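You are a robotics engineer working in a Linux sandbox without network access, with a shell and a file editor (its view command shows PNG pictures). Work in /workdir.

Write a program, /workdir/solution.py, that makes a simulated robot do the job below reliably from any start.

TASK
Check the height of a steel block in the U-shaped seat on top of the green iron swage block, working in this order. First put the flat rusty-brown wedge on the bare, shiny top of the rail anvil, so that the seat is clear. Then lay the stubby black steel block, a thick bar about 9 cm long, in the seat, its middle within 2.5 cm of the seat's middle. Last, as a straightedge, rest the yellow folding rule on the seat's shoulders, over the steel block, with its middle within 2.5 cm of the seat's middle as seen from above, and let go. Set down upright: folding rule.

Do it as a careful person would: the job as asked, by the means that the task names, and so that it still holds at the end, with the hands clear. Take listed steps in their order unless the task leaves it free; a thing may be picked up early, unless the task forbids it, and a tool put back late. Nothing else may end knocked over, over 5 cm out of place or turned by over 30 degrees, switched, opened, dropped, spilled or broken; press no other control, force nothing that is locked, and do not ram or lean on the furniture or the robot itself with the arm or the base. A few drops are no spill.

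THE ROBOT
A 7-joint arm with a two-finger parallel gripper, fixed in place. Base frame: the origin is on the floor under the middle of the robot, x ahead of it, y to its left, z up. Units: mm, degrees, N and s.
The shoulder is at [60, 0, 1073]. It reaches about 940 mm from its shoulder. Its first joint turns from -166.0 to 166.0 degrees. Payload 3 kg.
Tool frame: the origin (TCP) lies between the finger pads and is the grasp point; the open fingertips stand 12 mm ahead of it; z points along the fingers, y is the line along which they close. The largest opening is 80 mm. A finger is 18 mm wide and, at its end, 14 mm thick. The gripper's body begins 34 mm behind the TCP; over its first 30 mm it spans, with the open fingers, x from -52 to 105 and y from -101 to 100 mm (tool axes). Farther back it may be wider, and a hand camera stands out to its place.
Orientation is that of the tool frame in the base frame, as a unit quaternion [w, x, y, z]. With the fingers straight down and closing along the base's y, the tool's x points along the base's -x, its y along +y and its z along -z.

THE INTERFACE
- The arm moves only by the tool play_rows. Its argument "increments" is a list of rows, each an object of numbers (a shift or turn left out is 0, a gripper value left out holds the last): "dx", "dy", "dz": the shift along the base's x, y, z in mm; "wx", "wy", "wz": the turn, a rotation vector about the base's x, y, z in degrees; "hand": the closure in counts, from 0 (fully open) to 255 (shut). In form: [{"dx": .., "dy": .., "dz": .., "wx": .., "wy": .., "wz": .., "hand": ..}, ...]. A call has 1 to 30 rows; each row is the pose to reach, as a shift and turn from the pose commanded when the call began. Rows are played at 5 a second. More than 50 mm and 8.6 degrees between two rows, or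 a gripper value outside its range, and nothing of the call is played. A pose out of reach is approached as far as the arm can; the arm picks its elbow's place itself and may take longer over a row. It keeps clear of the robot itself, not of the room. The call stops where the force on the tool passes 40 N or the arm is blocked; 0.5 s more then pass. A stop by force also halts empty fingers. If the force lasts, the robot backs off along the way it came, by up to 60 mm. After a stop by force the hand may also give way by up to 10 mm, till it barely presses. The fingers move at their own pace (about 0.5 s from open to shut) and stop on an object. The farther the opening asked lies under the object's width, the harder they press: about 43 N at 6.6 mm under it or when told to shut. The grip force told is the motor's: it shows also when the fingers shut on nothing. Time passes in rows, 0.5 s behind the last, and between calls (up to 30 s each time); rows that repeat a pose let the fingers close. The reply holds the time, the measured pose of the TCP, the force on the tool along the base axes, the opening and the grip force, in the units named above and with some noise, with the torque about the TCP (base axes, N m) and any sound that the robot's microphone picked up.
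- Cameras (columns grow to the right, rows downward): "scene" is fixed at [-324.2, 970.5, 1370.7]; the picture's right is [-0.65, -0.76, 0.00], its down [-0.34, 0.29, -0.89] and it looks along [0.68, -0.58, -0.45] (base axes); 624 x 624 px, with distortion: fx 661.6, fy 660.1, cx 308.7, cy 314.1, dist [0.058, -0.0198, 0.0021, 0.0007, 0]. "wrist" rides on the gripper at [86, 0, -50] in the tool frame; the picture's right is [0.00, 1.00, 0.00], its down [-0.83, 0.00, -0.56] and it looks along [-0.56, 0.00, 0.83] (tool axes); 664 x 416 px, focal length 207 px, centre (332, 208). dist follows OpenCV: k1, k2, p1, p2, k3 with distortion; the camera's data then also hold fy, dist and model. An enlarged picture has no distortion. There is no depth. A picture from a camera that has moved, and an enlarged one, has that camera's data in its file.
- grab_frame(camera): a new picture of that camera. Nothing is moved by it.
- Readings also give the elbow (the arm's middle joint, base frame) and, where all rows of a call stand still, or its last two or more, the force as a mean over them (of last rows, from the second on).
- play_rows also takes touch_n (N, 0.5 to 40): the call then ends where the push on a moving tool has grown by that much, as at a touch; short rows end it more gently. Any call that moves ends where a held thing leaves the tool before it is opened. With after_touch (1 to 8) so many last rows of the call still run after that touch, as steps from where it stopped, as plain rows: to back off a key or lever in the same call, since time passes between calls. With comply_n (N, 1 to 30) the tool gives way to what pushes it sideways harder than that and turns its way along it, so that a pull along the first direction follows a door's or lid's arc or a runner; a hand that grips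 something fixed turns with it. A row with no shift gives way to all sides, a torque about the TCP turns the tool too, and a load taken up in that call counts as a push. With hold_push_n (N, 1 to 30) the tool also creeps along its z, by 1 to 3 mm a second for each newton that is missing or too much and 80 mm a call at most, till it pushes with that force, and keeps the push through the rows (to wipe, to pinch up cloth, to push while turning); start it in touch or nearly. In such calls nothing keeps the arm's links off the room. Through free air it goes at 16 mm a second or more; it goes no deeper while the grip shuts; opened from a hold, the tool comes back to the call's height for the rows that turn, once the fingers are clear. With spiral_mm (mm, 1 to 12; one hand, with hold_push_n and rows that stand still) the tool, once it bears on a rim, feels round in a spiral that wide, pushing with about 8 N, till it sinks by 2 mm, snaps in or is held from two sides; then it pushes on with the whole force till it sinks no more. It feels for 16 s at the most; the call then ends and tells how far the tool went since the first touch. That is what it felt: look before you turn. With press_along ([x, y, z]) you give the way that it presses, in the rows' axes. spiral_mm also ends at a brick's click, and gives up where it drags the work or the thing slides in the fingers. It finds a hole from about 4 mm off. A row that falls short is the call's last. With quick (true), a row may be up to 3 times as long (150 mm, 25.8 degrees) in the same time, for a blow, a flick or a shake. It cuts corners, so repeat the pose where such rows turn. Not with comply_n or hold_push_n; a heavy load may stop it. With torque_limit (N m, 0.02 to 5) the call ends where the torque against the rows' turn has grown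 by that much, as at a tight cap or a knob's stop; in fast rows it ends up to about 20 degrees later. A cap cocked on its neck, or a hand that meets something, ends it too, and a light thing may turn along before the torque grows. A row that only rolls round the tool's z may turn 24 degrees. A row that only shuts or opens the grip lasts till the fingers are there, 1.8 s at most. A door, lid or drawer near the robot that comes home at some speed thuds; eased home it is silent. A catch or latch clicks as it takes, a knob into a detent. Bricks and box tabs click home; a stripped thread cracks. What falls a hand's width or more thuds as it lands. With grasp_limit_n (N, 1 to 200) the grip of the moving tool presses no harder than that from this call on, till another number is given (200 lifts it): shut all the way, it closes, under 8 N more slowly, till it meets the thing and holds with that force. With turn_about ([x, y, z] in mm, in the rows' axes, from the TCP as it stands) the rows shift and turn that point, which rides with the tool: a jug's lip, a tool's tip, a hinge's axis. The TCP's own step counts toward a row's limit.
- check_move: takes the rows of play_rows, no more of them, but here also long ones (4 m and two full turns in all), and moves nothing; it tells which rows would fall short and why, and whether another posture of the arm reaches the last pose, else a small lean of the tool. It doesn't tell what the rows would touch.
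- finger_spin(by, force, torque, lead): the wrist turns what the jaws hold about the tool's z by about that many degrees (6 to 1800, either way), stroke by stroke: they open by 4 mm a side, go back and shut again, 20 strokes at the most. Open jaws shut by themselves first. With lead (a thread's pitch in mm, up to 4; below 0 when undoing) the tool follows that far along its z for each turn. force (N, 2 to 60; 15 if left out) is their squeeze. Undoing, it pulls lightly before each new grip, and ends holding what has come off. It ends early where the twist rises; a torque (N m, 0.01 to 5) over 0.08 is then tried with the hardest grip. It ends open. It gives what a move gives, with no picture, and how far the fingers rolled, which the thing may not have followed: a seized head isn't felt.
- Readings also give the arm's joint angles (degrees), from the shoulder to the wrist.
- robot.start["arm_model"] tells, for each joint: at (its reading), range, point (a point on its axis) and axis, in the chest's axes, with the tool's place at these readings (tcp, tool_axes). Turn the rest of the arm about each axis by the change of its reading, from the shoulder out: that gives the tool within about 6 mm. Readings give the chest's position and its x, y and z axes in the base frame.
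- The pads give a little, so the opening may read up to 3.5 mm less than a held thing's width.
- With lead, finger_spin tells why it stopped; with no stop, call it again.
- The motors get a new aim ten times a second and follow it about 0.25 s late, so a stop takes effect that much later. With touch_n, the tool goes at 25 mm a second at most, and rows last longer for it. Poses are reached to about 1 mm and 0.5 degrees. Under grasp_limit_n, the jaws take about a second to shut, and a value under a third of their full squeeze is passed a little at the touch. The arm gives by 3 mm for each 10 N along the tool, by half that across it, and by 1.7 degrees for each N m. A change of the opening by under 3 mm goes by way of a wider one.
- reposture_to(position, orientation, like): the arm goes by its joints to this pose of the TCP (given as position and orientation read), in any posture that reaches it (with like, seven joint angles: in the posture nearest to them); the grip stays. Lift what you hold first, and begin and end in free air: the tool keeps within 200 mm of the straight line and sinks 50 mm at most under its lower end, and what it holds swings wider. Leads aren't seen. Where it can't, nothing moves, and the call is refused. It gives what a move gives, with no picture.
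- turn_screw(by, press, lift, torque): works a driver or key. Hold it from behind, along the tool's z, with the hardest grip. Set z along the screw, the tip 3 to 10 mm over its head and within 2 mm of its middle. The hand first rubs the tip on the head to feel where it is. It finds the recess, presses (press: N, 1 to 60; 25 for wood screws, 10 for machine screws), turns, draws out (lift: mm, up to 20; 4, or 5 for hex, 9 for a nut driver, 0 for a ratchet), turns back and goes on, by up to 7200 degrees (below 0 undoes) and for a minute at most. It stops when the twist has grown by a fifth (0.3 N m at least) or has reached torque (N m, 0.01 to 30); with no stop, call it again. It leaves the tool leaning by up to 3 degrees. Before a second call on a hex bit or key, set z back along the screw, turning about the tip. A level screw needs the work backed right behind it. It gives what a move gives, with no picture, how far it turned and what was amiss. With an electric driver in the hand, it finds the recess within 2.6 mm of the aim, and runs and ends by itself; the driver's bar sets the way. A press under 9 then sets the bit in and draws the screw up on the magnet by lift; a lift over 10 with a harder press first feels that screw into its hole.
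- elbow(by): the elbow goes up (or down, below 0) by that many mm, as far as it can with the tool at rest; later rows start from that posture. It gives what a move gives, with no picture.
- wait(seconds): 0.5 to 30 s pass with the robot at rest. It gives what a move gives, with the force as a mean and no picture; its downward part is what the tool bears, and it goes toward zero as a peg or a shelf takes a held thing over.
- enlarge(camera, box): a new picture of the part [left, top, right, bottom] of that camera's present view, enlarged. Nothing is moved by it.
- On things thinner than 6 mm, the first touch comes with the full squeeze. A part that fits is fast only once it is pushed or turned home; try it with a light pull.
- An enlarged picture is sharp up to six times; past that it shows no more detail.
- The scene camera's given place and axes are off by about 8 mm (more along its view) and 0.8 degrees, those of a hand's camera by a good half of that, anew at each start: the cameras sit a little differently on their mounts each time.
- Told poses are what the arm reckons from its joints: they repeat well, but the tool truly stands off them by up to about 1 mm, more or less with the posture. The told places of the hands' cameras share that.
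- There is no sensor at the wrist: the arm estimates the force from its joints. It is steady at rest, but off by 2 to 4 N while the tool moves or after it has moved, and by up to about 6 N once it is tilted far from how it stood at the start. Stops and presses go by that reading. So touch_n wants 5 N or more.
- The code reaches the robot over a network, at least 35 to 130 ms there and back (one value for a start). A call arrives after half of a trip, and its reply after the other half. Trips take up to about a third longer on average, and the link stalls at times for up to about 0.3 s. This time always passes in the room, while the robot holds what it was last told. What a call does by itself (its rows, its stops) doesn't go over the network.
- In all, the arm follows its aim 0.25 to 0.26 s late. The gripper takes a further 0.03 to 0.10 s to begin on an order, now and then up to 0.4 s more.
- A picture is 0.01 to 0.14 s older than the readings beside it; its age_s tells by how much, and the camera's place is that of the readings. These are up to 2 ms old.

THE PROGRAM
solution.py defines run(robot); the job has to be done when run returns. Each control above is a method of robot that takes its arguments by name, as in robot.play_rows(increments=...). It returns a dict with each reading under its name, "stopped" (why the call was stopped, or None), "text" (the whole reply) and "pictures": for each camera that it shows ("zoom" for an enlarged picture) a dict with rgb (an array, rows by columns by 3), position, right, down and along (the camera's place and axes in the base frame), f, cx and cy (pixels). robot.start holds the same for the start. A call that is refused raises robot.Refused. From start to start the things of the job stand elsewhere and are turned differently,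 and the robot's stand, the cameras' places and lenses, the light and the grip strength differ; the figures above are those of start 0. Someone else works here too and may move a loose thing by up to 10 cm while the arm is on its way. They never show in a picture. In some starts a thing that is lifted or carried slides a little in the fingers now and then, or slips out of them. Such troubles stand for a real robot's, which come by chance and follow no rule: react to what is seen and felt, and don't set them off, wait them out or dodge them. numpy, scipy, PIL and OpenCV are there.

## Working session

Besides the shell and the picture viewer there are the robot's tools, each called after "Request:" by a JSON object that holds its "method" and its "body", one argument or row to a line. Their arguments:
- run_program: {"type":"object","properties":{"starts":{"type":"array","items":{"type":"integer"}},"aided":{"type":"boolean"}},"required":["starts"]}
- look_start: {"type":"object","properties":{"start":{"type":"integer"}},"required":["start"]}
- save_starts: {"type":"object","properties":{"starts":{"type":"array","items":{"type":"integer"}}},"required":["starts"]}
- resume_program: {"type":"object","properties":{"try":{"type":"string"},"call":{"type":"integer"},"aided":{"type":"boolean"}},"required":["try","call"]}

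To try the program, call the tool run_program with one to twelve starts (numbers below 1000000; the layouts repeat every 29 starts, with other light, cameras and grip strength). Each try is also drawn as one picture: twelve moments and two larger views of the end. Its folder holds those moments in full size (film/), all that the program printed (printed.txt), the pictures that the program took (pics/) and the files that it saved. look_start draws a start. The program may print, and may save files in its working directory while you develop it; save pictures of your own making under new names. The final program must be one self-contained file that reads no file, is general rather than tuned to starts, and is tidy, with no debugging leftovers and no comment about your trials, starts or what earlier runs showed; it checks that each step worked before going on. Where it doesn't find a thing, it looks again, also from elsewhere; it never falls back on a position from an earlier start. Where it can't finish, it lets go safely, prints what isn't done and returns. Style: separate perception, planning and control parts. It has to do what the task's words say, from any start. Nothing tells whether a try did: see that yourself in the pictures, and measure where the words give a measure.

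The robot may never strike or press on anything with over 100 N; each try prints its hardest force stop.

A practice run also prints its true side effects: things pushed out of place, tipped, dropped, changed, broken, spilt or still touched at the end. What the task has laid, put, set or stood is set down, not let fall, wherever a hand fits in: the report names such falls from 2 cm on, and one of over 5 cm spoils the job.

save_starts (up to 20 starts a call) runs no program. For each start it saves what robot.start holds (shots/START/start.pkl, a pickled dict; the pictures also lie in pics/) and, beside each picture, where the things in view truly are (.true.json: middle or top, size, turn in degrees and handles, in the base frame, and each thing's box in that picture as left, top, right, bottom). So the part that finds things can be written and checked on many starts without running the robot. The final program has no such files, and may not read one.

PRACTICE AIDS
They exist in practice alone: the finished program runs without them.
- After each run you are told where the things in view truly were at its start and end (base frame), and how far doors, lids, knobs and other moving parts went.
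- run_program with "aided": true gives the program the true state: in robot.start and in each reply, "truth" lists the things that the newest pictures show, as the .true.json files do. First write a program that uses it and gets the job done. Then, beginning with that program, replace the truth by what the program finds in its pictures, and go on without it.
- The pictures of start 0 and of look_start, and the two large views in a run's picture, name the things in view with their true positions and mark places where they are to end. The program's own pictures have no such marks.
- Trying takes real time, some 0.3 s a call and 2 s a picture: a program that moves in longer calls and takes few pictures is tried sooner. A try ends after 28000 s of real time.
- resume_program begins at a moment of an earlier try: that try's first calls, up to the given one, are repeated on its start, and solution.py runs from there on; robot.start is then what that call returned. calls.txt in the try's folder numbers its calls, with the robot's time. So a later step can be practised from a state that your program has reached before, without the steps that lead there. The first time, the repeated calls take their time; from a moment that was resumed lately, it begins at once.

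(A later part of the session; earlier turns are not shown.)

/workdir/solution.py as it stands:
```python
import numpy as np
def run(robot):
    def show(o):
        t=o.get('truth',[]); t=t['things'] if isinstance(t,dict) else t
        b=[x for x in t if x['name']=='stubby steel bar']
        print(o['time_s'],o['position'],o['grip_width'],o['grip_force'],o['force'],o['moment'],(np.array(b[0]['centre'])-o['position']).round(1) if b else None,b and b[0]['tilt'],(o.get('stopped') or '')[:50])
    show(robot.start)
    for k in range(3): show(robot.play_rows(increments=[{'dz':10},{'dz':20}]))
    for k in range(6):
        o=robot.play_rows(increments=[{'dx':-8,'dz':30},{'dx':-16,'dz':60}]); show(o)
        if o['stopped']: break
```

Request:
{"method": "resume_program", "body": {
  "try": "014_start101",
  "call": 103,
  "aided": true
}}

```text
start 101: the program ran to its end; ended at 149 s after 8 calls; force stops 0; side effects: none; picture: runs/015_start101/film.png
truly, at the start (base frame, mm): rusty wedge middle [585.0, 195.0, 1019.0], turned 90.0 degrees; anvil face top [736.0, 354.0, 845.0], turned 47.0 degrees; stubby steel bar middle [770.0, 46.0, 718.0], turned 90.0 degrees; swage groove top [584.0, 195.0, 985.0], turned 47.0 degrees; folding rule middle [770.0, -300.0, 722.0], turned 90.0 degrees; swage block middle [570.0, 179.0, 931.0], turned 47.0 degrees
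truly, at the end (base frame, mm): rusty wedge middle [732.0, 353.0, 849.0], turned -132.0 degrees; anvil face top [736.0, 354.0, 845.0], turned 47.0 degrees; stubby steel bar middle [713.0, -17.0, 718.0], turned 45.0 degrees; swage groove top [584.0, 195.0, 985.0], turned 47.0 degrees; folding rule middle [770.0, -300.0, 722.0], turned 90.0 degrees; swage block middle [570.0, 179.0, 931.0], turned 47.0 degrees; chain link middle [572.0, 66.0, 733.0], turned to 1.7 degrees (shut 0.0, open 80.0); chain link middle [597.0, 87.0, 728.0], turned to 2.5 degrees (shut 0.0, open 80.0); chain link middle [623.0, 106.0, 725.0], turned to -5.0 degrees (shut 0.0, open 80.0); chain link middle [645.0, 125.0, 724.0], turned to 2.0 degrees (shut 0.0, open 80.0); chain link middle [543.0, 50.0, 738.0], turned to -1.0 degrees (shut 0.0, open 80.0); chain link middle [667.0, 144.0, 724.0], turned to -0.8 degrees (shut 0.0, open 80.0); chain link middle [688.0, 163.0, 724.0], turned to -3.7 degrees (shut 0.0, open 80.0); chain link middle [511.0, 39.0, 742.0], turned to 5.3 degrees (shut 0.0, open 80.0); chain link middle [710.0, 182.0, 724.0], turned to 0.0 degrees (shut 0.0, open 80.0); chain link middle [485.0, 43.0, 752.0], turned to 2.0 degrees (shut 0.0, open 80.0)
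truly, parts that move: chain link turns from 0 (shut) to 80 (open) degrees: 2 at the start, 2 to 2 on the way, 2 at the end; chain link turns from 0 (shut) to 80 (open) degrees: -6.9 at the start, -6.9 to -6.9 on the way, -6.9 at the end; chain link turns from 0 (shut) to 80 (open) degrees: 5.3 at the start, 5.3 to 5.3 on the way, 5.3 at the end; chain link turns from 0 (shut) to 80 (open) degrees: -1 at the start, -1 to -1 on the way, -1 at the end; chain link turns from 0 (shut) to 80 (open) degrees: 1.7 at the start, 1.7 to 1.7 on the way, 1.7 at the end; chain link turns from 0 (shut) to 80 (open) degrees: 0 at the start, 0 to 0 on the way, 0 at the end; chain link turns from 0 (shut) to 80 (open) degrees: -3.7 at the start, -3.7 to -3.7 on the way, -3.7 at the end; chain link turns from 0 (shut) to 80 (open) degrees: 2.5 at the start, 2.5 to 2.5 on the way, 2.5 at the end
140.9 [770.3, 18.3, 720.5] 24.6 22.3 [-0.5, -1.6, 0.7] [0.12, -0.15, 0.08] [-0.3 27.7 -2.5] 0 
141.9 [769.6, 18.1, 739.8] 24.6 21.3 [-0.1, 0.0, -4.7] [-0.14, -0.01, 0.01] [ 0.4 27.9 -1.8] 0 
143.0 [769.7, 17.6, 760.1] 24.6 21.7 [0.2, 0.3, -3.4] [-0.14, -0.04, -0.09] [ 0.3 28.4 -2.1] 0 
144.0 [769.6, 18.0, 779.7] 24.6 22.1 [-0.6, -0.5, -4.2] [-0.04, 0.03, -0.13] [ 0.4 28.  -2.7] 0 
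145.1 [753.6, 17.7, 839.9] 24.6 21.8 [0.1, 0.6, -3.0] [-0.1, -0.09, -0.14] [ 0.4 28.3 -1.9] 0 
146.2 [738.0, 17.5, 899.6] 24.6 22.0 [-1.1, -0.9, -2.5] [0.0, -0.2, -0.03] [ 0.  28.5 -1.6] 0 
147.2 [721.8, 17.8, 959.5] 24.6 22.5 [-0.7, -1.5, -4.0] [0.02, -0.19, 0.1] [ 0.2 28.2 -2.5] 0 
148.1 [706.1, 17.5, 1020.2] 0.0 16.6 [-1.0, -1.0, 0.8] [0.07, -0.13, 0.08] [   2.9   15.5 -264.2] 41 
149.2 [698.1, 20.5, 1052.6] 0.0 16.8 [-1.4, -1.9, 2.1] [0.28, -0.3, -0.02] [  14.9  -37.5 -334.6] 90 stopped in row 2: the held thing left the tool; th
```

```bash
cd /workdir && ls dev && cat dev/build.sh && wc -l dev/p*.py && cat dev/p0_head.py dev/p2b_plan.py
```

```text
aided.py
armdev.py
build.sh
collect.py
collect2.py
data.py
ed.py
kin.py
lib.py
mounts.pkl
p0_head.py
p1a_view.py
p1b_relief.py
p1c_block.py
p1d_thing.py
p2a_kin.py
p2b_plan.py
p2c_work.py
p3_control.py
p4_job.py
short.py
t1.py
t2.py
test_find.py
z_drop.py
z_spy.py
#!/bin/sh
cd /workdir; cat dev/p0_head.py dev/p1*.py dev/p2*.py dev/p3*.py dev/p4*.py > final.py
cat final.py "$@" > solution.py; python3 -c "import solution" && wc -l final.py
  107 dev/p0_head.py
  104 dev/p1a_view.py
   26 dev/p1b_relief.py
  176 dev/p1c_block.py
  241 dev/p1d_thing.py
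   88 dev/p2a_kin.py
  169 dev/p2b_plan.py
  135 dev/p2c_work.py
  236 dev/p3_control.py
  200 dev/p4_job.py
 1482 total
"""Check the height of a steel bar in the seat of a swage block.

The wedge goes from the seat onto the rail anvil, the bar into the seat and the folding rule
upright across the seat's shoulders. Units are mm, degrees and N, in the robot's base frame.
"""
from contextlib import suppress
from dataclasses import dataclass, field, replace
from functools import cache
from itertools import combinations, product

import cv2
import numpy as np
from scipy import ndimage
from scipy.optimize import least_squares, minimize
from scipy.spatial import ConvexHull, cKDTree
from scipy.spatial.transform import Rotation


class Trouble(Exception):
    """Something keeps the job from being done."""


class Mishap(Exception):
    """A step went wrong and can be tried again."""


class Slip(Mishap):
    """The held thing has left the fingers at some place."""

    def __init__(self, place):
        super().__init__("it slipped out of the fingers")
        self.place = place


# ------------------------------------------------------------------------------------------
# Geometry
# ------------------------------------------------------------------------------------------

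X, Y, UP = np.eye(3)


def unit(vector):
    return vector / np.linalg.norm(vector, axis=-1, keepdims=True)


def heading(degrees):
    return np.array([np.cos(np.radians(degrees)), np.sin(np.radians(degrees)), 0.0])


def bearing(vector):
    return np.degrees(np.arctan2(vector[..., 1], vector[..., 0]))


def turn(rotation_vector):
    return Rotation.from_rotvec(rotation_vector, degrees=True).as_matrix()


def level_axes(along):
    """Axes with x along the level part of a direction and z up."""
    x = unit(along * [1, 1, 0])
    return np.column_stack([x, np.cross(UP, x), UP])


def downward_axes(along):
    """Tool axes with x along the level part of a direction and the fingers straight down."""
    return level_axes(along) * [1, -1, -1]


@dataclass
class Pose:
    position: np.ndarray
    axes: np.ndarray

    def __matmul__(self, other):
        return Pose(self.to_outer(other.position), self.axes @ other.axes)

    def inverse(self):
        return Pose(-self.position @ self.axes, self.axes.T)

    def to_outer(self, points):
        return self.position + np.asarray(points, float) @ self.axes.T

    def to_inner(self, points):
        return (points - self.position) @ self.axes

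    def shifted(self, shift):
        return Pose(self.position + shift, self.axes)

    def step_to(self, other):
        """The shift and the rotation vector that lead to another pose."""
        rotation = Rotation.from_matrix(other.axes @ self.axes.T).as_rotvec(degrees=True)
        return np.r_[other.position - self.position, rotation]

    def stepped(self, step):
        return Pose(self.position + step[:3], turn(step[3:]) @ self.axes)


@dataclass
class Box:
    pose: Pose
    size: np.ndarray

    def distance(self, points):
        outside = np.abs(self.pose.to_inner(points)) - np.asarray(self.size) / 2
        return np.linalg.norm(np.maximum(outside, 0), axis=-1) + np.minimum(outside.max(-1), 0)


def straight(start, end, pace):
    """Poses along a straight line, at most a pace and 7 degrees apart."""
    step = start.step_to(end)
    count = int(max(np.linalg.norm(step[:3]) / pace, np.linalg.norm(step[3:]) / 7)) + 1
    return [start.stepped(step * (index + 1) / count) for index in range(count)]


def least_distance(obstacles, points):
    return min((obstacle.distance(points).min() for obstacle in obstacles), default=np.inf)


class Planner:
    """Chooses poses and postures. The hand travels at a height that clears the workplace."""

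    SWIVELS = np.arange(-60, 61, 15.0)

    def __init__(self, start, mount):
        self.kinematics = Kinematics(start)
        self.mount = mount
        self.travel_height = start["position"][2]
        self.solids, self.clutter = [], []

    def strain(self, postures):
        """What speaks against postures: little room, a stretched arm, a joint near its end."""
        room = self.kinematics.clearance(postures, self.solids + self.clutter)
        return (np.abs(postures[:, 2]) / 60 + np.maximum(0, 60 - room) / 15
                + np.maximum(0, 52 - postures[:, 3]) / 10
                + np.maximum(0, 25 - self.kinematics.spare_angle(postures)) / 10
                + np.where(room > 3, 0, np.inf))

    def ranked(self, poses, costs, joints):
        """Cost, index and posture of each way to reach one of the poses, the best first."""
        if not poses:
            return []
        postures, valid = self.kinematics.reach(poses, self.SWIVELS)
        totals = (np.repeat(costs, len(self.SWIVELS)) + self.strain(postures)
                  + np.abs(postures - joints).max(1) / 300)
        return [(totals[way], way // len(self.SWIVELS), postures[way])
                for way in np.argsort(totals) if valid[way] and np.isfinite(totals[way])]

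    def track(self, joints, path):
        """The postures that the arm takes along a path, or None where it can't follow."""
        postures = [joints]
        for pose in path:
            posture, reached = self.kinematics.solve(postures[-1][None], pose.position,
                                                     pose.axes, steps=4)
            if not reached[0] or self.kinematics.spare_angle(posture)[0] < 3:
                return None
            postures.append(posture[0])
        return np.array(postures)

    def gate(self, pose, posture, height):
        """The pose and posture at a height from which to come down to a pose, or None."""
        if pose.position[2] > height - 5:
            return pose, posture
        inward = unit((self.kinematics.shoulder - pose.position) * [1, 1, 0])
        for pull in (0, 25, 50, 75, 100, 150, 200):
            gate = pose.shifted(UP * (height - pose.position[2]) + inward * pull)
            postures = self.track(posture, straight(pose, gate, 50))
            if postures is not None and postures[-1, 3] > min(46, posture[3] - 1):
                return gate, postures[-1]
        return None

    def viewpoints(self, target, height, joints, leans=(0, 12, 24, 34), unlike=(), across=None):
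        """Poses at a height with the target in plain view, and their postures.

        They may be asked to be turned unlike other poses, or to look across from a side."""
        poses, costs = [], []
        slants = (0, 10, 20, 30) if across is None else (35, 45)
        for yaw, lean, slant in product(range(0, 360, 20), leans, slants):
            if 18 <= lean + slant <= 45:
                axes = downward_axes(heading(yaw)) @ turn(Y * lean)
                camera = axes @ self.mount.position
                distance = height + camera[2] - target[2]
                eye = target + distance * (UP + heading(yaw) * np.tan(np.radians(slant)))
                poses.append(Pose(eye - camera, axes))
                turns = [np.linalg.norm(pose.step_to(poses[-1])[3:]) for pose in unlike]
                sight = target + np.outer((150, 200, 250), (eye - target) / distance)
                costs.append(slant / 8 + abs(34 - lean - slant) / 25
                             + sum(max(0, 100 - angle) / 15 for angle in turns)
                             + max(0, 150 - least_distance(self.clutter, sight)) / 25
                             - (0 if across is None else 20 * abs(heading(yaw) @ across)))
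        return [(poses[index], posture) for _, index, posture in self.ranked(poses, costs, joints)]

    def lookouts(self, azimuth, joints):
        """A pose at the travel height that overlooks one side of the robot, in its postures."""
        place = self.kinematics.shoulder * [1, 1, 0] + heading(azimuth) * 430
        pose = Pose(place + UP * self.travel_height, downward_axes(-heading(azimuth)) @ turn(Y * 8))
        return [(pose, posture) for _, _, posture in self.ranked([pose], [0], joints)]

    def stations(self, first):
        """Places on one level to search from, within reach, the nearest to the first one first."""
        places = [first + 320 * np.array([x, y, 0]) for x, y in product(range(-2, 3), repeat=2)]
        near = [place for place in places
                if 250 < np.linalg.norm((place - self.kinematics.shoulder)[:2]) < 950]
        return sorted(near, key=lambda place: np.linalg.norm(place - first))[:8]

    def halfway(self, joints, posture):
        """A pose and posture between two postures, not under the travel height."""
        middle = (joints + posture)[None] / 2
        position, axes = (part[0] for part in self.kinematics.chain(middle)[2:])
        position[2] = max(position[2], self.travel_height)
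        return Pose(position, axes), self.kinematics.solve(middle, position, axes)[0][0]

    def finger_room(self, grip, tool):
        return least_distance(self.solids, tool.to_outer(grip.finger_points()))

    def placings(self, grip, goals, joints):
        """Cost, tool pose and posture of the ways to hold a thing at a goal, the best first."""
        tools, costs = [], []
        for cost, goal in goals:
            tool = goal @ grip.held.inverse()
            room = self.finger_room(grip, tool)
            if room > 1:
                tools.append(tool)
                costs.append(cost + max(0, 4 - room) / 2)
        return [(cost, tools[index], posture)
                for cost, index, posture in self.ranked(tools, costs, joints)]

    def pickings(self, thing, pose, goals, joints, failed):
        """Grip and posture of the ways to take a thing so that it can be laid, the best first."""
        options = []
        for choices in grips(thing, pose):
            for cost, grip in choices:
                tool = pose @ grip.held.inverse()
                if self.finger_room(grip, tool) > 0.5:
                    cost += sum(3 for other in failed if np.abs(tool.step_to(other)).max() < 12)
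                    options.append((cost, grip, tool))
                    break
        ways = {}
        for cost, index, posture in self.ranked([tool for _, _, tool in options],
                                                [cost for cost, _, _ in options], joints):
            if index not in ways and len(ways) < 16:
                grip = options[index][1]
                placings = self.placings(grip, goals, posture)
                if placings:
                    ways[index] = cost + placings[0][0], grip, posture
        return [way[1:] for way in sorted(ways.values(), key=lambda way: way[0])]

    def way_out(self, thing, pose):
        """The shift along itself that draws a thing away from what is tall and may overhang it."""
        def cost(shift):
            room = least_distance(self.clutter, pose.shifted(shift).to_outer(thing.points))
            return max(0, 40 - room) + np.linalg.norm(shift) / 10

        return min(np.outer(np.arange(-120, 121, 10), unit(pose.axes[:, 0] * [1, 1, 0])), key=cost)

    def carrying(self, grip, start, joints, placings, height):
        """The best of the placings to which a level line at a height and a way down lead.

        Gives the line's end and the tool pose, or None."""
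        ways, tried = [], []
        for cost, tool, posture in placings:
            if any(tool is other for other in tried) or len(ways) == 4:
                continue
            tried.append(tool)
            gate = self.gate(tool, posture, height)
            if not gate:
                continue
            line = straight(start, gate[0], 40)
            swept = np.array([(pose @ grip.held).to_outer(grip.thing.points) for pose in line])
            postures = self.track(joints, line + straight(gate[0], tool, 40))
            if postures is not None and least_distance(self.solids + self.clutter, swept) > 12:
                cost += self.strain(postures).max() + np.linalg.norm(start.step_to(tool)[3:]) / 90
                ways.append((cost, gate[0], tool))
        cost, *way = min(ways + [(np.inf,)], key=lambda way: way[0])
        return way if np.isfinite(cost) else None
```

```bash
cd /workdir && cat dev/p2c_work.py dev/p2a_kin.py
```

```text
class Clutter:
    """Tall things on the bench, as columns under the surface points that were seen of them."""

    def __init__(self, points, bench):
        crowd = cKDTree(points).query_ball_point(points, 15, return_length=True)
        tops = np.unique((points[crowd >= 20] / 10).round(), axis=0) * 10
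        columns = [(x, y, z) for x, y, top in tops for z in np.arange(top, bench, -20)]
        self.tree = cKDTree(np.reshape(columns, (-1, 3)))

    def distance(self, points):
        return self.tree.query(points, distance_upper_bound=160)[0]


class Workplace:
    """The block, the rail anvil under it and the bench: where things may lie and belong."""

    RAIL_ENDS, RAIL_WIDTH, PLATE_WIDTH = (-180, 316), 58, 240
    SHOULDERS_MIDDLE = -3

    def __init__(self, block):
        self.block = block
        self.seat = block.pose.position
        self.top = self.seat[2] + Block.SHOULDERS
        self.anvil = None
        self.bench = None
        self.bench_side = None

    def solids(self):
        (back, front), base = self.RAIL_ENDS, self.bench - self.seat[2]

        def box(width, top):
            middle = np.array([(back + front) / 2, 0, (base + top) / 2])
            return Box(self.block.pose @ Pose(middle, np.eye(3)), (front - back, width, top - base))

        bench = Box(Pose(self.seat + UP * (base - 50), np.eye(3)), (4000, 4000, 100))
        return [self.block, box(self.RAIL_WIDTH, Block.SOLE), box(self.PLATE_WIDTH, base + 9), bench]

    def stock_rest(self):
        """The room in line with the seat, off the bench, that holds the rest for long stock."""
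        middle = np.array([0, -240 * self.bench_side, -435])
        return Box(self.block.pose @ Pose(middle, np.eye(3)), (140, 120, 1000))

    def beside_rail(self):
        """A place on the bench next to the block."""
        return self.block.pose.to_outer([0, 220 * self.bench_side, self.bench - self.seat[2]])

    def levels(self):
        return [self.bench, *(self.seat[2] + np.array([Block.SOLE, Block.FEET, 0, Block.SHOULDERS]))]

    def settled(self, thing, pose):
        """The pose set exactly on the bench, if it lies there."""
        gap = thing.lowest(pose) - self.bench
        return pose.shifted(-UP * gap) if gap < 5 else pose

    def ground_under(self, point):
        """Where something that falls from a point would land."""
        way = point - np.arange(0, 600, 5.0)[:, None] * UP
        return way[np.argmax(np.min([solid.distance(way) for solid in self.solids()], axis=0) < 10)]

    def clutter(self, points):
        apart = np.min([solid.distance(points) for solid in self.solids()], axis=0)
        return Clutter(points[apart > 48], self.bench)

    def goal(self, thing):
        """Where a thing is to lie."""
        half = thing.size[2] / 2
        if thing is WEDGE:
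            return Pose(self.anvil + UP * half, self.block.pose.axes)
        if thing is BAR:
            return self.block.pose @ Pose(UP * half, level_axes(Y))
        middle = np.array([self.SHOULDERS_MIDDLE, 0, Block.SHOULDERS + half])
        return self.block.pose @ Pose(middle, np.eye(3))

    def goals(self, thing, pose):
        """Cost and pose of the ways to lay a thing: either way round, shifted along itself.

        A rule on its head can be turned over only on the block, so it is first brought there."""
        shifts = {WEDGE: (0,), BAR: (-15, -12, 12, 15), RULE: (0, -7, 7, -12, 12)}[thing]
        lifts = (0, 5, 10) if thing is WEDGE else (0,)
        over = thing is RULE and pose.axes[2, 2] < -0.7 and pose.position[2] < self.top
        goal = self.goal(thing) @ Pose(np.zeros(3), turn(X * 180 * over))
        return [((abs(shift) + lift) / 6, goal @ Pose(X * shift + UP * lift, turn(UP * yaw)))
                for shift, lift, yaw in product(shifts, lifts, (0, 180))]

    def is_in_place(self, thing, pose):
        goal = self.goal(thing)
        along, aside, above = goal.to_inner(pose.position)
        near = abs(along) < 35 and abs(aside) < 15 if thing is WEDGE else np.hypot(along, aside) < 19
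        return (near and abs(above) < 8 and abs(pose.axes[:, 0] @ goal.axes[:, 0]) > 0.94
                and (thing.round or (abs(pose.axes[2, 2]) if thing is WEDGE else pose.axes[2, 2]) > 0.94))


@dataclass
class Grip:
    """A way to hold a thing: how it lies in the tool's axes and how wide it is there."""
    thing: Thing
    held: Pose
    width: float
    opening: float

    def finger_points(self):
        """Points on the fingers, shut and open, in the tool's axes."""
        spans = np.linspace(self.width / 2, self.opening / 2 + 14, 4)
        return np.array([*product((-9, 0, 9), np.r_[-spans, spans], (12, 0, -12, -24))])


def grips(thing, pose):
    """The ways to take a thing: for each its depths and openings, the best first.

    It is taken from above, but a rule that stands on its head on the block from the side."""
    rolls = [pose.axes @ turn(X * roll) for roll in (0, 90, 180, 270)]
    frames = [max(rolls, key=lambda axes: axes[2, 2])]
    if thing is RULE and pose.axes[2, 2] < -0.7:
        frames += rolls[1::2]
    for frame in frames:
        width = thing.size[1] if abs(frame[:, 1] @ pose.axes[:, 1]) > 0.5 else thing.size[2]
        if thing is WEDGE:
            offsets, rises, plays = (0, -4, 4, -15, 15, -28, 28, -38, 38), (3, 5, 7, 9, 10.5), (14, 8)
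        elif thing is BAR:
            offsets, rises, plays = (28, -28), (1, 3, 6), (22, 12)
        elif width == thing.size[1]:
            offsets, rises, plays = (0, -25, 25, -50, 50), (4,), (26, 14)
        else:
            offsets, rises, plays = (56, -56), (5, 7, 9), (18, 12)
        for way, offset, lean in product((1, -1), offsets, (0, -10, 10, 20, 30)):
            axes = frame * [way, -way, -1] @ turn(Y * lean)
            choices = []
            for rise, play in product(rises, plays):
                tool = Pose(pose.position + frame @ [-way * offset, 0, rise], axes)
                cost = (abs(offset) / 35 + (offset < 0) / 5 + abs(lean) / 15
                        + (rise - rises[0]) / 3 + (plays[0] - play) / 10)
                choices.append((cost, Grip(thing, tool.inverse() @ pose, width, width + play)))
            yield sorted(choices, key=lambda choice: choice[0])


# ------------------------------------------------------------------------------------------
# Planning
# ------------------------------------------------------------------------------------------

class Kinematics:
    """The arm as a chain of joints, wrapped in balls. All methods work on many postures."""

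    # Along the forearm back from the wrist, to its side, and radius.
    FOREARM = [(330, 0, 60), (270, 0, 60), (220, 0, 58), (180, 45, 48), (140, 75, 36),
               (100, 85, 34), (55, 88, 38), (0, 82, 52), (0, 30, 55), (0, -10, 52)]
    # In the tool's axes, and radius: wrist, gripper body and camera.
    HAND = ([(0, 0, -back, 50) for back in (235, 200, 165, 135)]
            + [(0, side, -68, 34) for side in (-70, -35, 0, 35, 70)]
            + [(84, 0, -60, 26), (-24, 0, -62, 28)])
    LEAST_BEND = 38

    def __init__(self, start):
        model = start["arm_model"]
        chest = Pose(np.array(start["chest position"]), np.array(start["chest axes"]).T)
        self.rest = np.array(model["at"])
        self.limits = np.array(model["range"])
        self.points = chest.to_outer(model["point"])
        self.axes = unit(np.array(model["axis"]) @ chest.axes.T)
        tool_axes = Rotation.from_matrix(np.array(model["tool_axes"]).T).as_matrix()
        self.tool = chest @ Pose(np.array(model["tcp"]), tool_axes)
        self.shoulder = self.points[1]

    def chain(self, joints):
        """Each joint's point and axis, and the tool's position and axes."""
        rotation = np.tile(np.eye(3), (len(joints), 1, 1))
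        shift = np.zeros((len(joints), 3))
        points, axes = [], []
        for point, axis, angle in zip(self.points, self.axes, (joints - self.rest).T):
            points.append(rotation @ point + shift)
            axes.append(rotation @ axis)
            rotation = rotation @ turn(angle[:, None] * axis)
            shift = points[-1] - rotation @ point
        return (np.stack(points, 1), np.stack(axes, 1),
                rotation @ self.tool.position + shift, rotation @ self.tool.axes)

    def solve(self, joints, positions, tool_axes, steps=20, keep_swivel=False):
        """Postures near the given ones that reach the poses, and whether they do."""
        joints = np.array(joints, float)
        for _ in range(steps):
            points, axes, tcp, tool = self.chain(joints)
            twist = Rotation.from_matrix(tool_axes @ tool.transpose(0, 2, 1)).as_rotvec()
            error = np.hstack([(positions - tcp) / 300, twist])
            jacobian = np.concatenate([np.cross(axes, tcp[:, None] - points) / 300, axes], 2)
            if keep_swivel:
                jacobian[:, 2] = 0
            normal = jacobian.transpose(0, 2, 1) @ jacobian + 1e-3 * np.eye(6)
            change = (jacobian @ np.linalg.solve(normal, error[..., None]))[..., 0]
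            change /= np.maximum(1, np.abs(change).max(1, keepdims=True) / 0.4)
            joints += np.degrees(change)
            joints[:, 3] = np.maximum(joints[:, 3], self.LEAST_BEND)
        return joints, np.abs(error).max(1) < 0.004

    def reach(self, poses, swivels):
        """For each pose one posture for each swivel of the upper arm, and whether it is valid."""
        positions = np.repeat([pose.position for pose in poses], len(swivels), 0)
        tool_axes = np.repeat([pose.axes for pose in poses], len(swivels), 0)
        swivel = np.tile(swivels, len(poses))
        azimuth = bearing(positions - self.shoulder)
        guess = np.tile([0.0, 30, 0, 80, 0, 70, 0], (len(swivel), 1))
        guess[:, 0] = azimuth - 0.6 * swivel
        guess[:, 2] = swivel
        guess[:, 6] = azimuth - bearing(-tool_axes[:, :, 0])
        joints, reached = self.solve(guess, positions, tool_axes, keep_swivel=True)
        middle = self.limits[6].mean()
        joints[:, 6] = (joints[:, 6] - middle + 180) % 360 - 180 + middle
        return joints, reached & (self.spare_angle(joints) > 6)

    def spare_angle(self, joints):
        return np.minimum(joints - self.limits[:, 0], self.limits[:, 1] - joints).min(1)

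    def clearance(self, joints, obstacles):
        """The least distance of arm and hand, without the fingers, from the obstacles."""
        points, axes, tcp, tool = self.chain(joints)
        balls = [(points[:, 3] + side * axes[:, 3], 62) for side in (-45, 0, 45)]
        balls += [(points[:, 5] - back * axes[:, 4] + side * axes[:, 5], radius)
                  for back, side, radius in self.FOREARM]
        balls += [(tcp + tool @ np.array(ball[:3], float), ball[3]) for ball in self.HAND]
        centres = np.stack([centre for centre, _ in balls], 1)
        radii = np.array([radius for _, radius in balls])
        gaps = [(obstacle.distance(centres) - radii).min(1) for obstacle in obstacles]
        return np.min(gaps + [np.full(len(joints), 1000.0)], 0)
```

```bash
cd /workdir && cat dev/p3_control.py dev/p4_job.py
```

```text
# ------------------------------------------------------------------------------------------
# Control
# ------------------------------------------------------------------------------------------

class Arm:
    """Moves the arm and the fingers and keeps their latest readings."""

    ROW_KEYS = ("dx", "dy", "dz", "wx", "wy", "wz")
    FULL_OPENING = 80

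    def __init__(self, robot):
        self.robot = robot
        self.note(robot.start)

    def note(self, reply):
        axes = Rotation.from_quat(np.roll(reply["orientation"], -1)).as_matrix()
        self.pose = Pose(np.array(reply["position"], float), axes)
        self.joints = np.array(reply["joint angles"], float)
        self.opening, self.squeeze = reply["grip_width"], reply["grip_force"]
        self.stopped = reply.get("stopped")

    def follow(self, path, **options):
        for first in range(0, len(path), 24):
            rows = [dict(zip(self.ROW_KEYS, self.pose.step_to(pose).tolist()))
                    for pose in path[first:first + 24]]
            self.note(self.robot.play_rows(increments=rows + rows[-1:] * 2, **options))
            if self.stopped:
                return

    def move(self, pose, pace=35, **options):
        self.follow(straight(self.pose, pose, pace), **options)

    def swing(self, pose, posture):
        """Goes by the joints to a pose in a given posture; False if the robot finds no way."""
        orientation = np.roll(Rotation.from_matrix(pose.axes).as_quat(), 1)
        try:
            self.note(self.robot.reposture_to(position=pose.position.tolist(),
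                                              orientation=orientation.tolist(),
                                              like=posture.tolist()))
        except self.robot.Refused:
            return False
        return True

    def set_opening(self, opening):
        counts = int(np.clip(round(255 * (1 - opening / self.FULL_OPENING)), 0, 255))
        self.note(self.robot.play_rows(increments=[{"hand": counts}] * 3))


class HandCamera:
    """Takes pictures with the wrist camera, corrected for its mount and its colour cast."""

    def __init__(self, robot, arm):
        self.robot, self.arm = robot, arm
        self.lens = View.of(robot.start["pictures"]["wrist"])
        self.mount = arm.pose.inverse() @ self.lens.eye
        self.error = Pose(np.zeros(3), np.eye(3))
        self.cast = np.ones(3, np.float32)

    def look(self, target=None, radius=None):
        """The whole view, or the part that shows a target with a radius round it."""
        size = np.array(self.lens.image.shape[1::-1])
        middle, half = size / 2, size / 2
        if target is not None:
            lens = replace(self.lens, eye=self.arm.pose @ self.mount)
            depth = max(lens.eye.to_inner(target)[2], 1)
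            half = half * np.clip(lens.focal * radius / depth / half[1], 1 / 6, 1)
            middle = np.clip(lens.project(target), half, size - half)
        box = np.r_[middle - half, middle + half].round().astype(int).tolist()
        picture = self.robot.enlarge(camera="wrist", box=box)["pictures"]["zoom"]
        return View.of(picture).corrected(self.error).balanced(self.cast)


class Hand:
    """Takes the hand to look at things, to pick them up and to set them down."""

    HOVER = 70
    TOUCH = 7
    AROUND = [(0, 1), (0.8, 0), (0, -1), (-0.8, 0)]

    def __init__(self, robot):
        self.arm = Arm(robot)
        self.camera = HandCamera(robot, self.arm)
        self.planner = Planner(robot.start, self.camera.mount)
        self.grip = None

    def move(self, pose, pace=35, **options):
        """A straight move through free air."""
        self.arm.move(pose, pace, **options)
        self.check_hold()
        if self.arm.stopped or np.linalg.norm(self.arm.pose.position - pose.position) > 12:
            raise Mishap(f"the arm fell short ({self.arm.stopped or 'out of reach'})")

    def check_hold(self):
        if self.grip and (self.arm.opening < 3 or "left the tool" in (self.arm.stopped or "")):
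            place = self.arm.pose.to_outer(self.grip.held.position)
            self.grip = None
            raise Slip(place)

    def rise(self, height=0, pace=35):
        """Goes up to a height, by default the travel height."""
        start = self.arm.pose
        height = height or self.planner.travel_height
        gate = self.planner.gate(start, self.arm.joints, height)
        pose = gate[0] if gate else start.shifted(UP * (height - start.position[2]))
        if pose is not start:
            self.move(pose, pace)

    def travel(self, ways):
        """Goes up and over to the first of some poses and postures that the robot can get to."""
        self.rise()
        for pose, posture in ways[:6]:
            arrived = self.arm.swing(pose, posture) or (
                self.arm.swing(*self.planner.halfway(self.arm.joints, posture))
                and not self.arm.stopped and self.arm.swing(pose, posture))
            self.check_hold()
            if self.arm.stopped:
                raise Mishap(f"the arm fell short ({self.arm.stopped})")
            if arrived:
                return True
        return False

    def overlook(self, azimuths):
        views = []
        for azimuth in azimuths:
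            if self.travel(self.planner.lookouts(azimuth, self.arm.joints)):
                self.arm.move(self.arm.pose)
                views.append(self.camera.look())
        return views

    def survey(self, target, radii, stops=AROUND, **wishes):
        """For each radius, views of a target from some stops round a place above it."""
        views = [[] for _ in radii]
        height = max(self.planner.travel_height, target[2] + 1.35 * radii[0])
        self.rise(height)
        if self.travel(self.planner.viewpoints(target, height, self.arm.joints, **wishes)):
            middle = self.arm.pose
            spread = np.clip((height - target[2]) / 4, 65, 100)
            for stop in stops:
                self.arm.move(middle.shifted(level_axes(middle.axes[:, 0])[:, :2] @ stop * spread))
                for series, radius in zip(views, radii):
                    series.append(self.camera.look(target, radius))
        return views

    def calibrate(self, target):
        """Finds the error of the camera's mount from views with the hand turned several ways."""
        self.camera.error = Pose(np.zeros(3), np.eye(3))
        views, poses = [], []
        for lean in (0, 0, 40):
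            views += self.survey(target, [170], self.AROUND[::2], leans=[lean], unlike=poses)[0]
            poses.append(self.arm.pose)
        views = self.survey(target, [170])[0] + views
        error = mount_error(views, target)
        if error is None:
            return None
        self.camera.error = error
        return [view.corrected(error) for view in views]

    def approach(self, pose, pickings):
        """Goes above a thing for the first picking in reach; gives its grip and hovering pose."""
        for grip, posture in pickings:
            tool = pose @ grip.held.inverse()
            hover = tool.shifted(-self.HOVER * tool.axes[:, 2])
            postures = self.planner.track(posture, straight(tool, hover, 35))
            if postures is None:
                continue
            gate = self.planner.gate(hover, postures[-1], self.planner.travel_height)
            if gate and self.travel([gate]):
                self.arm.set_opening(grip.opening)
                step = hover.step_to(self.arm.pose)
                self.move(hover.stepped(step * min(1, 180 / max(step[2], 1))))
                return grip, hover
        raise Trouble("the hand can't get at it")

    def feel_to(self, pose):
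        """A slow move that ends at a touch; tells whether it got there."""
        self.arm.move(pose, 8, touch_n=self.TOUCH)
        return np.linalg.norm(self.arm.pose.position - pose.position) < 4

    def take(self, grip, tool):
        """Goes down to a tool pose and shuts the fingers; tells whether they hold the thing."""
        hover = self.arm.pose
        if self.feel_to(tool.shifted(-30 * tool.axes[:, 2])) and self.feel_to(tool):
            self.arm.set_opening(0)
            if -5 < self.arm.opening - grip.width < 4:
                self.grip = replace(grip, held=self.arm.pose.inverse() @ tool @ grip.held)
                return True
            self.arm.set_opening(grip.opening)
        self.arm.move(hover, 15)
        return False

    def carry(self, goals, height):
        """Brings the held thing to a height and over one of its goals; gives the tool's goal."""
        shift = self.planner.way_out(self.grip.thing, self.arm.pose @ self.grip.held)
        if shift.any():
            self.move(self.arm.pose.shifted(UP * 4))
            self.move(self.arm.pose.shifted(shift), 10)
        self.move(self.arm.pose.shifted(UP * 30), 10)
        self.rise(height, 30)
        placings = self.planner.placings(self.grip, goals, self.arm.joints)
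        way = self.planner.carrying(self.grip, self.arm.pose, self.arm.joints, placings, height)
        if way:
            self.move(way[0], 30)
            return way[1]
        height = self.planner.travel_height + self.grip.thing.size[0] / 2
        self.rise(height, 30)
        for _, tool, posture in placings[:10]:
            gate = self.planner.gate(tool, posture, height)
            if gate and self.travel([gate]):
                return tool
        raise Trouble("the arm can't bring it to its place")

    def set_down(self, tool):
        """Lowers the held thing till it bears, harder if it has swivelled, and lets go."""
        self.move(tool.shifted(UP * 45), 25)
        for force in (self.TOUCH, 2 * self.TOUCH):
            self.arm.move(tool.shifted(-UP * 12), 3, touch_n=force)
            self.check_hold()
            if self.arm.pose.position[2] < tool.position[2] + 5:
                break
        self.let_go()

    def put_back(self, pose, height):
        """Sets the held thing down where it was taken, or else on what is under the hand."""
        try:
            self.set_down(self.carry([(0, pose)], height))
        except (Mishap, Trouble):
            if self.grip:
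                self.arm.move(self.arm.pose.shifted(-UP * 500), 5, touch_n=self.TOUCH)
                self.let_go()

    def let_go(self):
        grip, self.grip = self.grip, None
        self.arm.set_opening(grip.opening)
        self.arm.move(self.arm.pose.shifted(-self.HOVER * self.arm.pose.axes[:, 2]), 15)


# ------------------------------------------------------------------------------------------
# The job
# ------------------------------------------------------------------------------------------

@dataclass
class Step:
    """One of the job's steps, with what is known of its thing."""
    thing: Thing
    text: str
    hint: np.ndarray = None
    pose: Pose = None
    missed: list = field(default_factory=list)
    done: bool = False


class Job:
    ATTEMPTS = 30
    CONVINCING = {WEDGE: 0.44, BAR: 0.44, RULE: 0.3}

    def __init__(self, robot):
        self.robot = robot
        self.hand = Hand(robot)
        self.planner = self.hand.planner
        self.workplace = None
        self.steps = [Step(WEDGE, "put the wedge on the rail anvil"),
                      Step(BAR, "lay the steel block in the seat"),
                      Step(RULE, "rest the folding rule upright on the seat's shoulders")]

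    def left(self):
        return [step for step in self.steps if not step.done]

    def run(self):
        self.explore()
        for _ in range(self.ATTEMPTS):
            step = self.left()[0]
            try:
                self.attempt(step)
            except Mishap as mishap:
                print(f"The {step.thing.name}: {mishap}.")
                if isinstance(mishap, Slip):
                    step.hint = self.workplace.ground_under(mishap.place)
                    self.hand.arm.set_opening(Arm.FULL_OPENING / 2)
                    self.review()
            if not self.left():
                return
        raise Trouble("too many attempts went wrong")

    def explore(self):
        """Finds the block, the rail's bare top, the bench and where to look for the things."""
        hand, shoulder = self.hand, self.planner.kinematics.shoulder
        height, width = self.robot.start["pictures"]["scene"]["rgb"].shape[:2]
        reply = self.robot.enlarge(camera="scene", box=[0, 0, width, height])
        scene = View.of(reply["pictures"]["zoom"])
        views = [scene.balanced(colour_cast([scene]))]
        for azimuths in ((-50, 5, 60), (100, 30, -25, -95)):
            self.planner.travel_height = self.robot.start["position"][2]
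            more = hand.overlook(azimuths)
            if len(views) == 1 and more:
                hand.camera.cast = colour_cast(more)
                more = [view.balanced(hand.camera.cast) for view in more]
            views += more
            for place in coloured_places(views, greenness, shoulder, 55)[:2]:
                if self.measure_workplace(place):
                    wedge, bar, rule = self.steps
                    wedge.hint = self.workplace.goal(RULE).position
                    bar.hint = self.workplace.beside_rail()
                    yellow = coloured_places(views, yellowness, shoulder, 60)
                    rule.hint = np.r_[yellow[0][:2], bar.hint[2]] if yellow else bar.hint
                    return
        raise Trouble("the swage block on its rail wasn't found")

    def measure_workplace(self, place):
        """Measures block, rail and bench near a place; tells whether they are all there."""
        place = place + UP * 40
        self.planner.travel_height = max(place[2] + 270, 1150)
        views = self.hand.calibrate(place)
        block = views and find_block(views[:4], place)
        block = block and aligned_on_holes(block, views)
        if not block:
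            return False
        workplace = Workplace(block)
        self.planner.travel_height = workplace.top + 145
        rail = block.pose.to_outer([215, 0, Block.SOLE])
        close, wide = self.hand.survey(rail, [120, 330])
        if not close:
            return False
        points = surface_points(wide, rail, 900, 3, rail[2] + np.arange(-300, 0, 3.0))
        workplace.anvil = bare_rail_middle(close, block)
        workplace.bench = bench_height(points, rail[2] - 40)
        if workplace.anvil is None or workplace.bench is None:
            return False
        on_bench = points[np.abs(points[:, 2] - workplace.bench) < 4]
        workplace.bench_side = np.sign(np.median(block.pose.to_inner(on_bench)[:, 1]))
        self.workplace = workplace
        self.planner.solids = [*workplace.solids(), workplace.stock_rest()]
        return True

    def inspect(self, thing, place, guesses=()):
        """The thing's pose if a close look shows it near a place, else None."""
        workplace, radius = self.workplace, thing.size[0] / 2 + 60
        on_bench = place[2] < workplace.bench + 80
        views, *wide = self.hand.survey(place, [radius, 330] if on_bench else [radius])
        if not views:
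            return None
        if on_bench:
            heights = np.arange(workplace.bench - 30, workplace.top + 60, 3.0)
            clutter = workplace.clutter(surface_points(wide[0], place, 700, 3, heights))
            self.planner.clutter = [clutter, *self.planner.clutter[:2]]
        levels = [level for level in workplace.levels() if abs(level - place[2]) < 80]
        poses = [*guesses, *likely_poses(views, thing, place, 100, levels)]
        pose, score = locate(views, thing, poses, workplace.bench)
        if score < self.CONVINCING[thing]:
            return None
        if not guesses and np.linalg.norm((pose.position - place)[:2]) > 60:
            closer = self.inspect(thing, pose.position, [pose])
            if closer:
                return closer
        pose = workplace.settled(thing, pose)
        if thing is RULE and abs(pose.axes[2, 2]) < 0.7:
            views = self.hand.survey(pose.position, [125], across=pose.axes[:, 2])[0] or views
        return scale_outward(views, pose) if thing is RULE else pose

    def search(self, thing, station):
        """The thing's pose if it lies in the wide view round a station, else None."""
        views, = self.hand.survey(station, [300])
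        guesses = views and likely_poses(views, thing, station, 300, self.workplace.levels(), 10)
        for _ in range(2):
            guess, score = locate(views, thing, guesses, self.workplace.bench)
            if score < 0.7 * self.CONVINCING[thing]:
                break
            pose = self.inspect(thing, guess.position, [guess])
            if pose:
                return pose
            guesses = [other for other in guesses
                       if np.linalg.norm(other.position - guess.position) > 40]
        return None

    def find(self, thing, hint, guesses=()):
        """Looks for a thing at a place and then farther and farther round it."""
        pose = self.inspect(thing, hint, guesses)
        for station in self.planner.stations(np.r_[hint[:2], self.workplace.bench]):
            pose = pose or self.search(thing, station)
        if not pose:
            raise Trouble(f"the {thing.name} wasn't found")
        return pose

    def review(self):
        """After a fall, takes up again the steps whose things no longer lie as they did."""
        for step in self.steps:
            if step.done:
                views, = self.hand.survey(step.hint, [step.thing.size[0] / 2 + 60])
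                if not confirm(views, step.thing, step.pose):
                    pose = self.find(step.thing, step.hint)
                    step.pose, step.hint = pose, pose.position
                    step.done = self.workplace.is_in_place(step.thing, pose)

    def attempt(self, step):
        """Brings a thing to its place and looks whether it lies there."""
        thing, hand, workplace = step.thing, self.hand, self.workplace
        pose = self.find(thing, step.hint)
        unmoved = step.pose and np.linalg.norm(pose.position - step.pose.position) < 5
        step.pose, step.hint = pose, pose.position
        goals = workplace.goals(thing, pose)
        pickings = self.planner.pickings(thing, pose, goals, hand.arm.joints, step.missed)
        grip, hover = hand.approach(pose, pickings)
        if not hand.feel_to(hover):
            step.missed.append(pose @ grip.held.inverse())
            raise Mishap("something is in the hand's way")
        seen = confirm([hand.camera.look(pose.position, thing.size[0])], thing, pose)
        if not seen and not unmoved:
            raise Mishap("it no longer lies where it was seen")
        tool = (seen or pose) @ grip.held.inverse()
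        if not hand.take(grip, tool):
            step.missed.append(tool)
            raise Mishap("the fingers didn't get hold of it")
        height = workplace.top + (45 if thing is WEDGE else 85)
        try:
            hand.set_down(hand.carry(goals, height))
        finally:
            if hand.grip:
                hand.put_back(pose, height)
        goal = workplace.goal(thing)
        step.hint = goal.position
        step.pose = self.find(thing, goal.position, [goal])
        step.hint = step.pose.position
        step.done = workplace.is_in_place(thing, step.pose)
        if not step.done:
            raise Mishap("it doesn't lie in its place")


def run(robot):
    job = Job(robot)
    try:
        job.run()
    except (Trouble, Mishap, robot.Refused) as trouble:
        print(f"Stopped: {trouble}.")
        with suppress(Mishap, robot.Refused):
            job.hand.rise()
    left = "; ".join(step.text for step in job.left())
    print(f"Not done: {left}." if left else "Done.")
```

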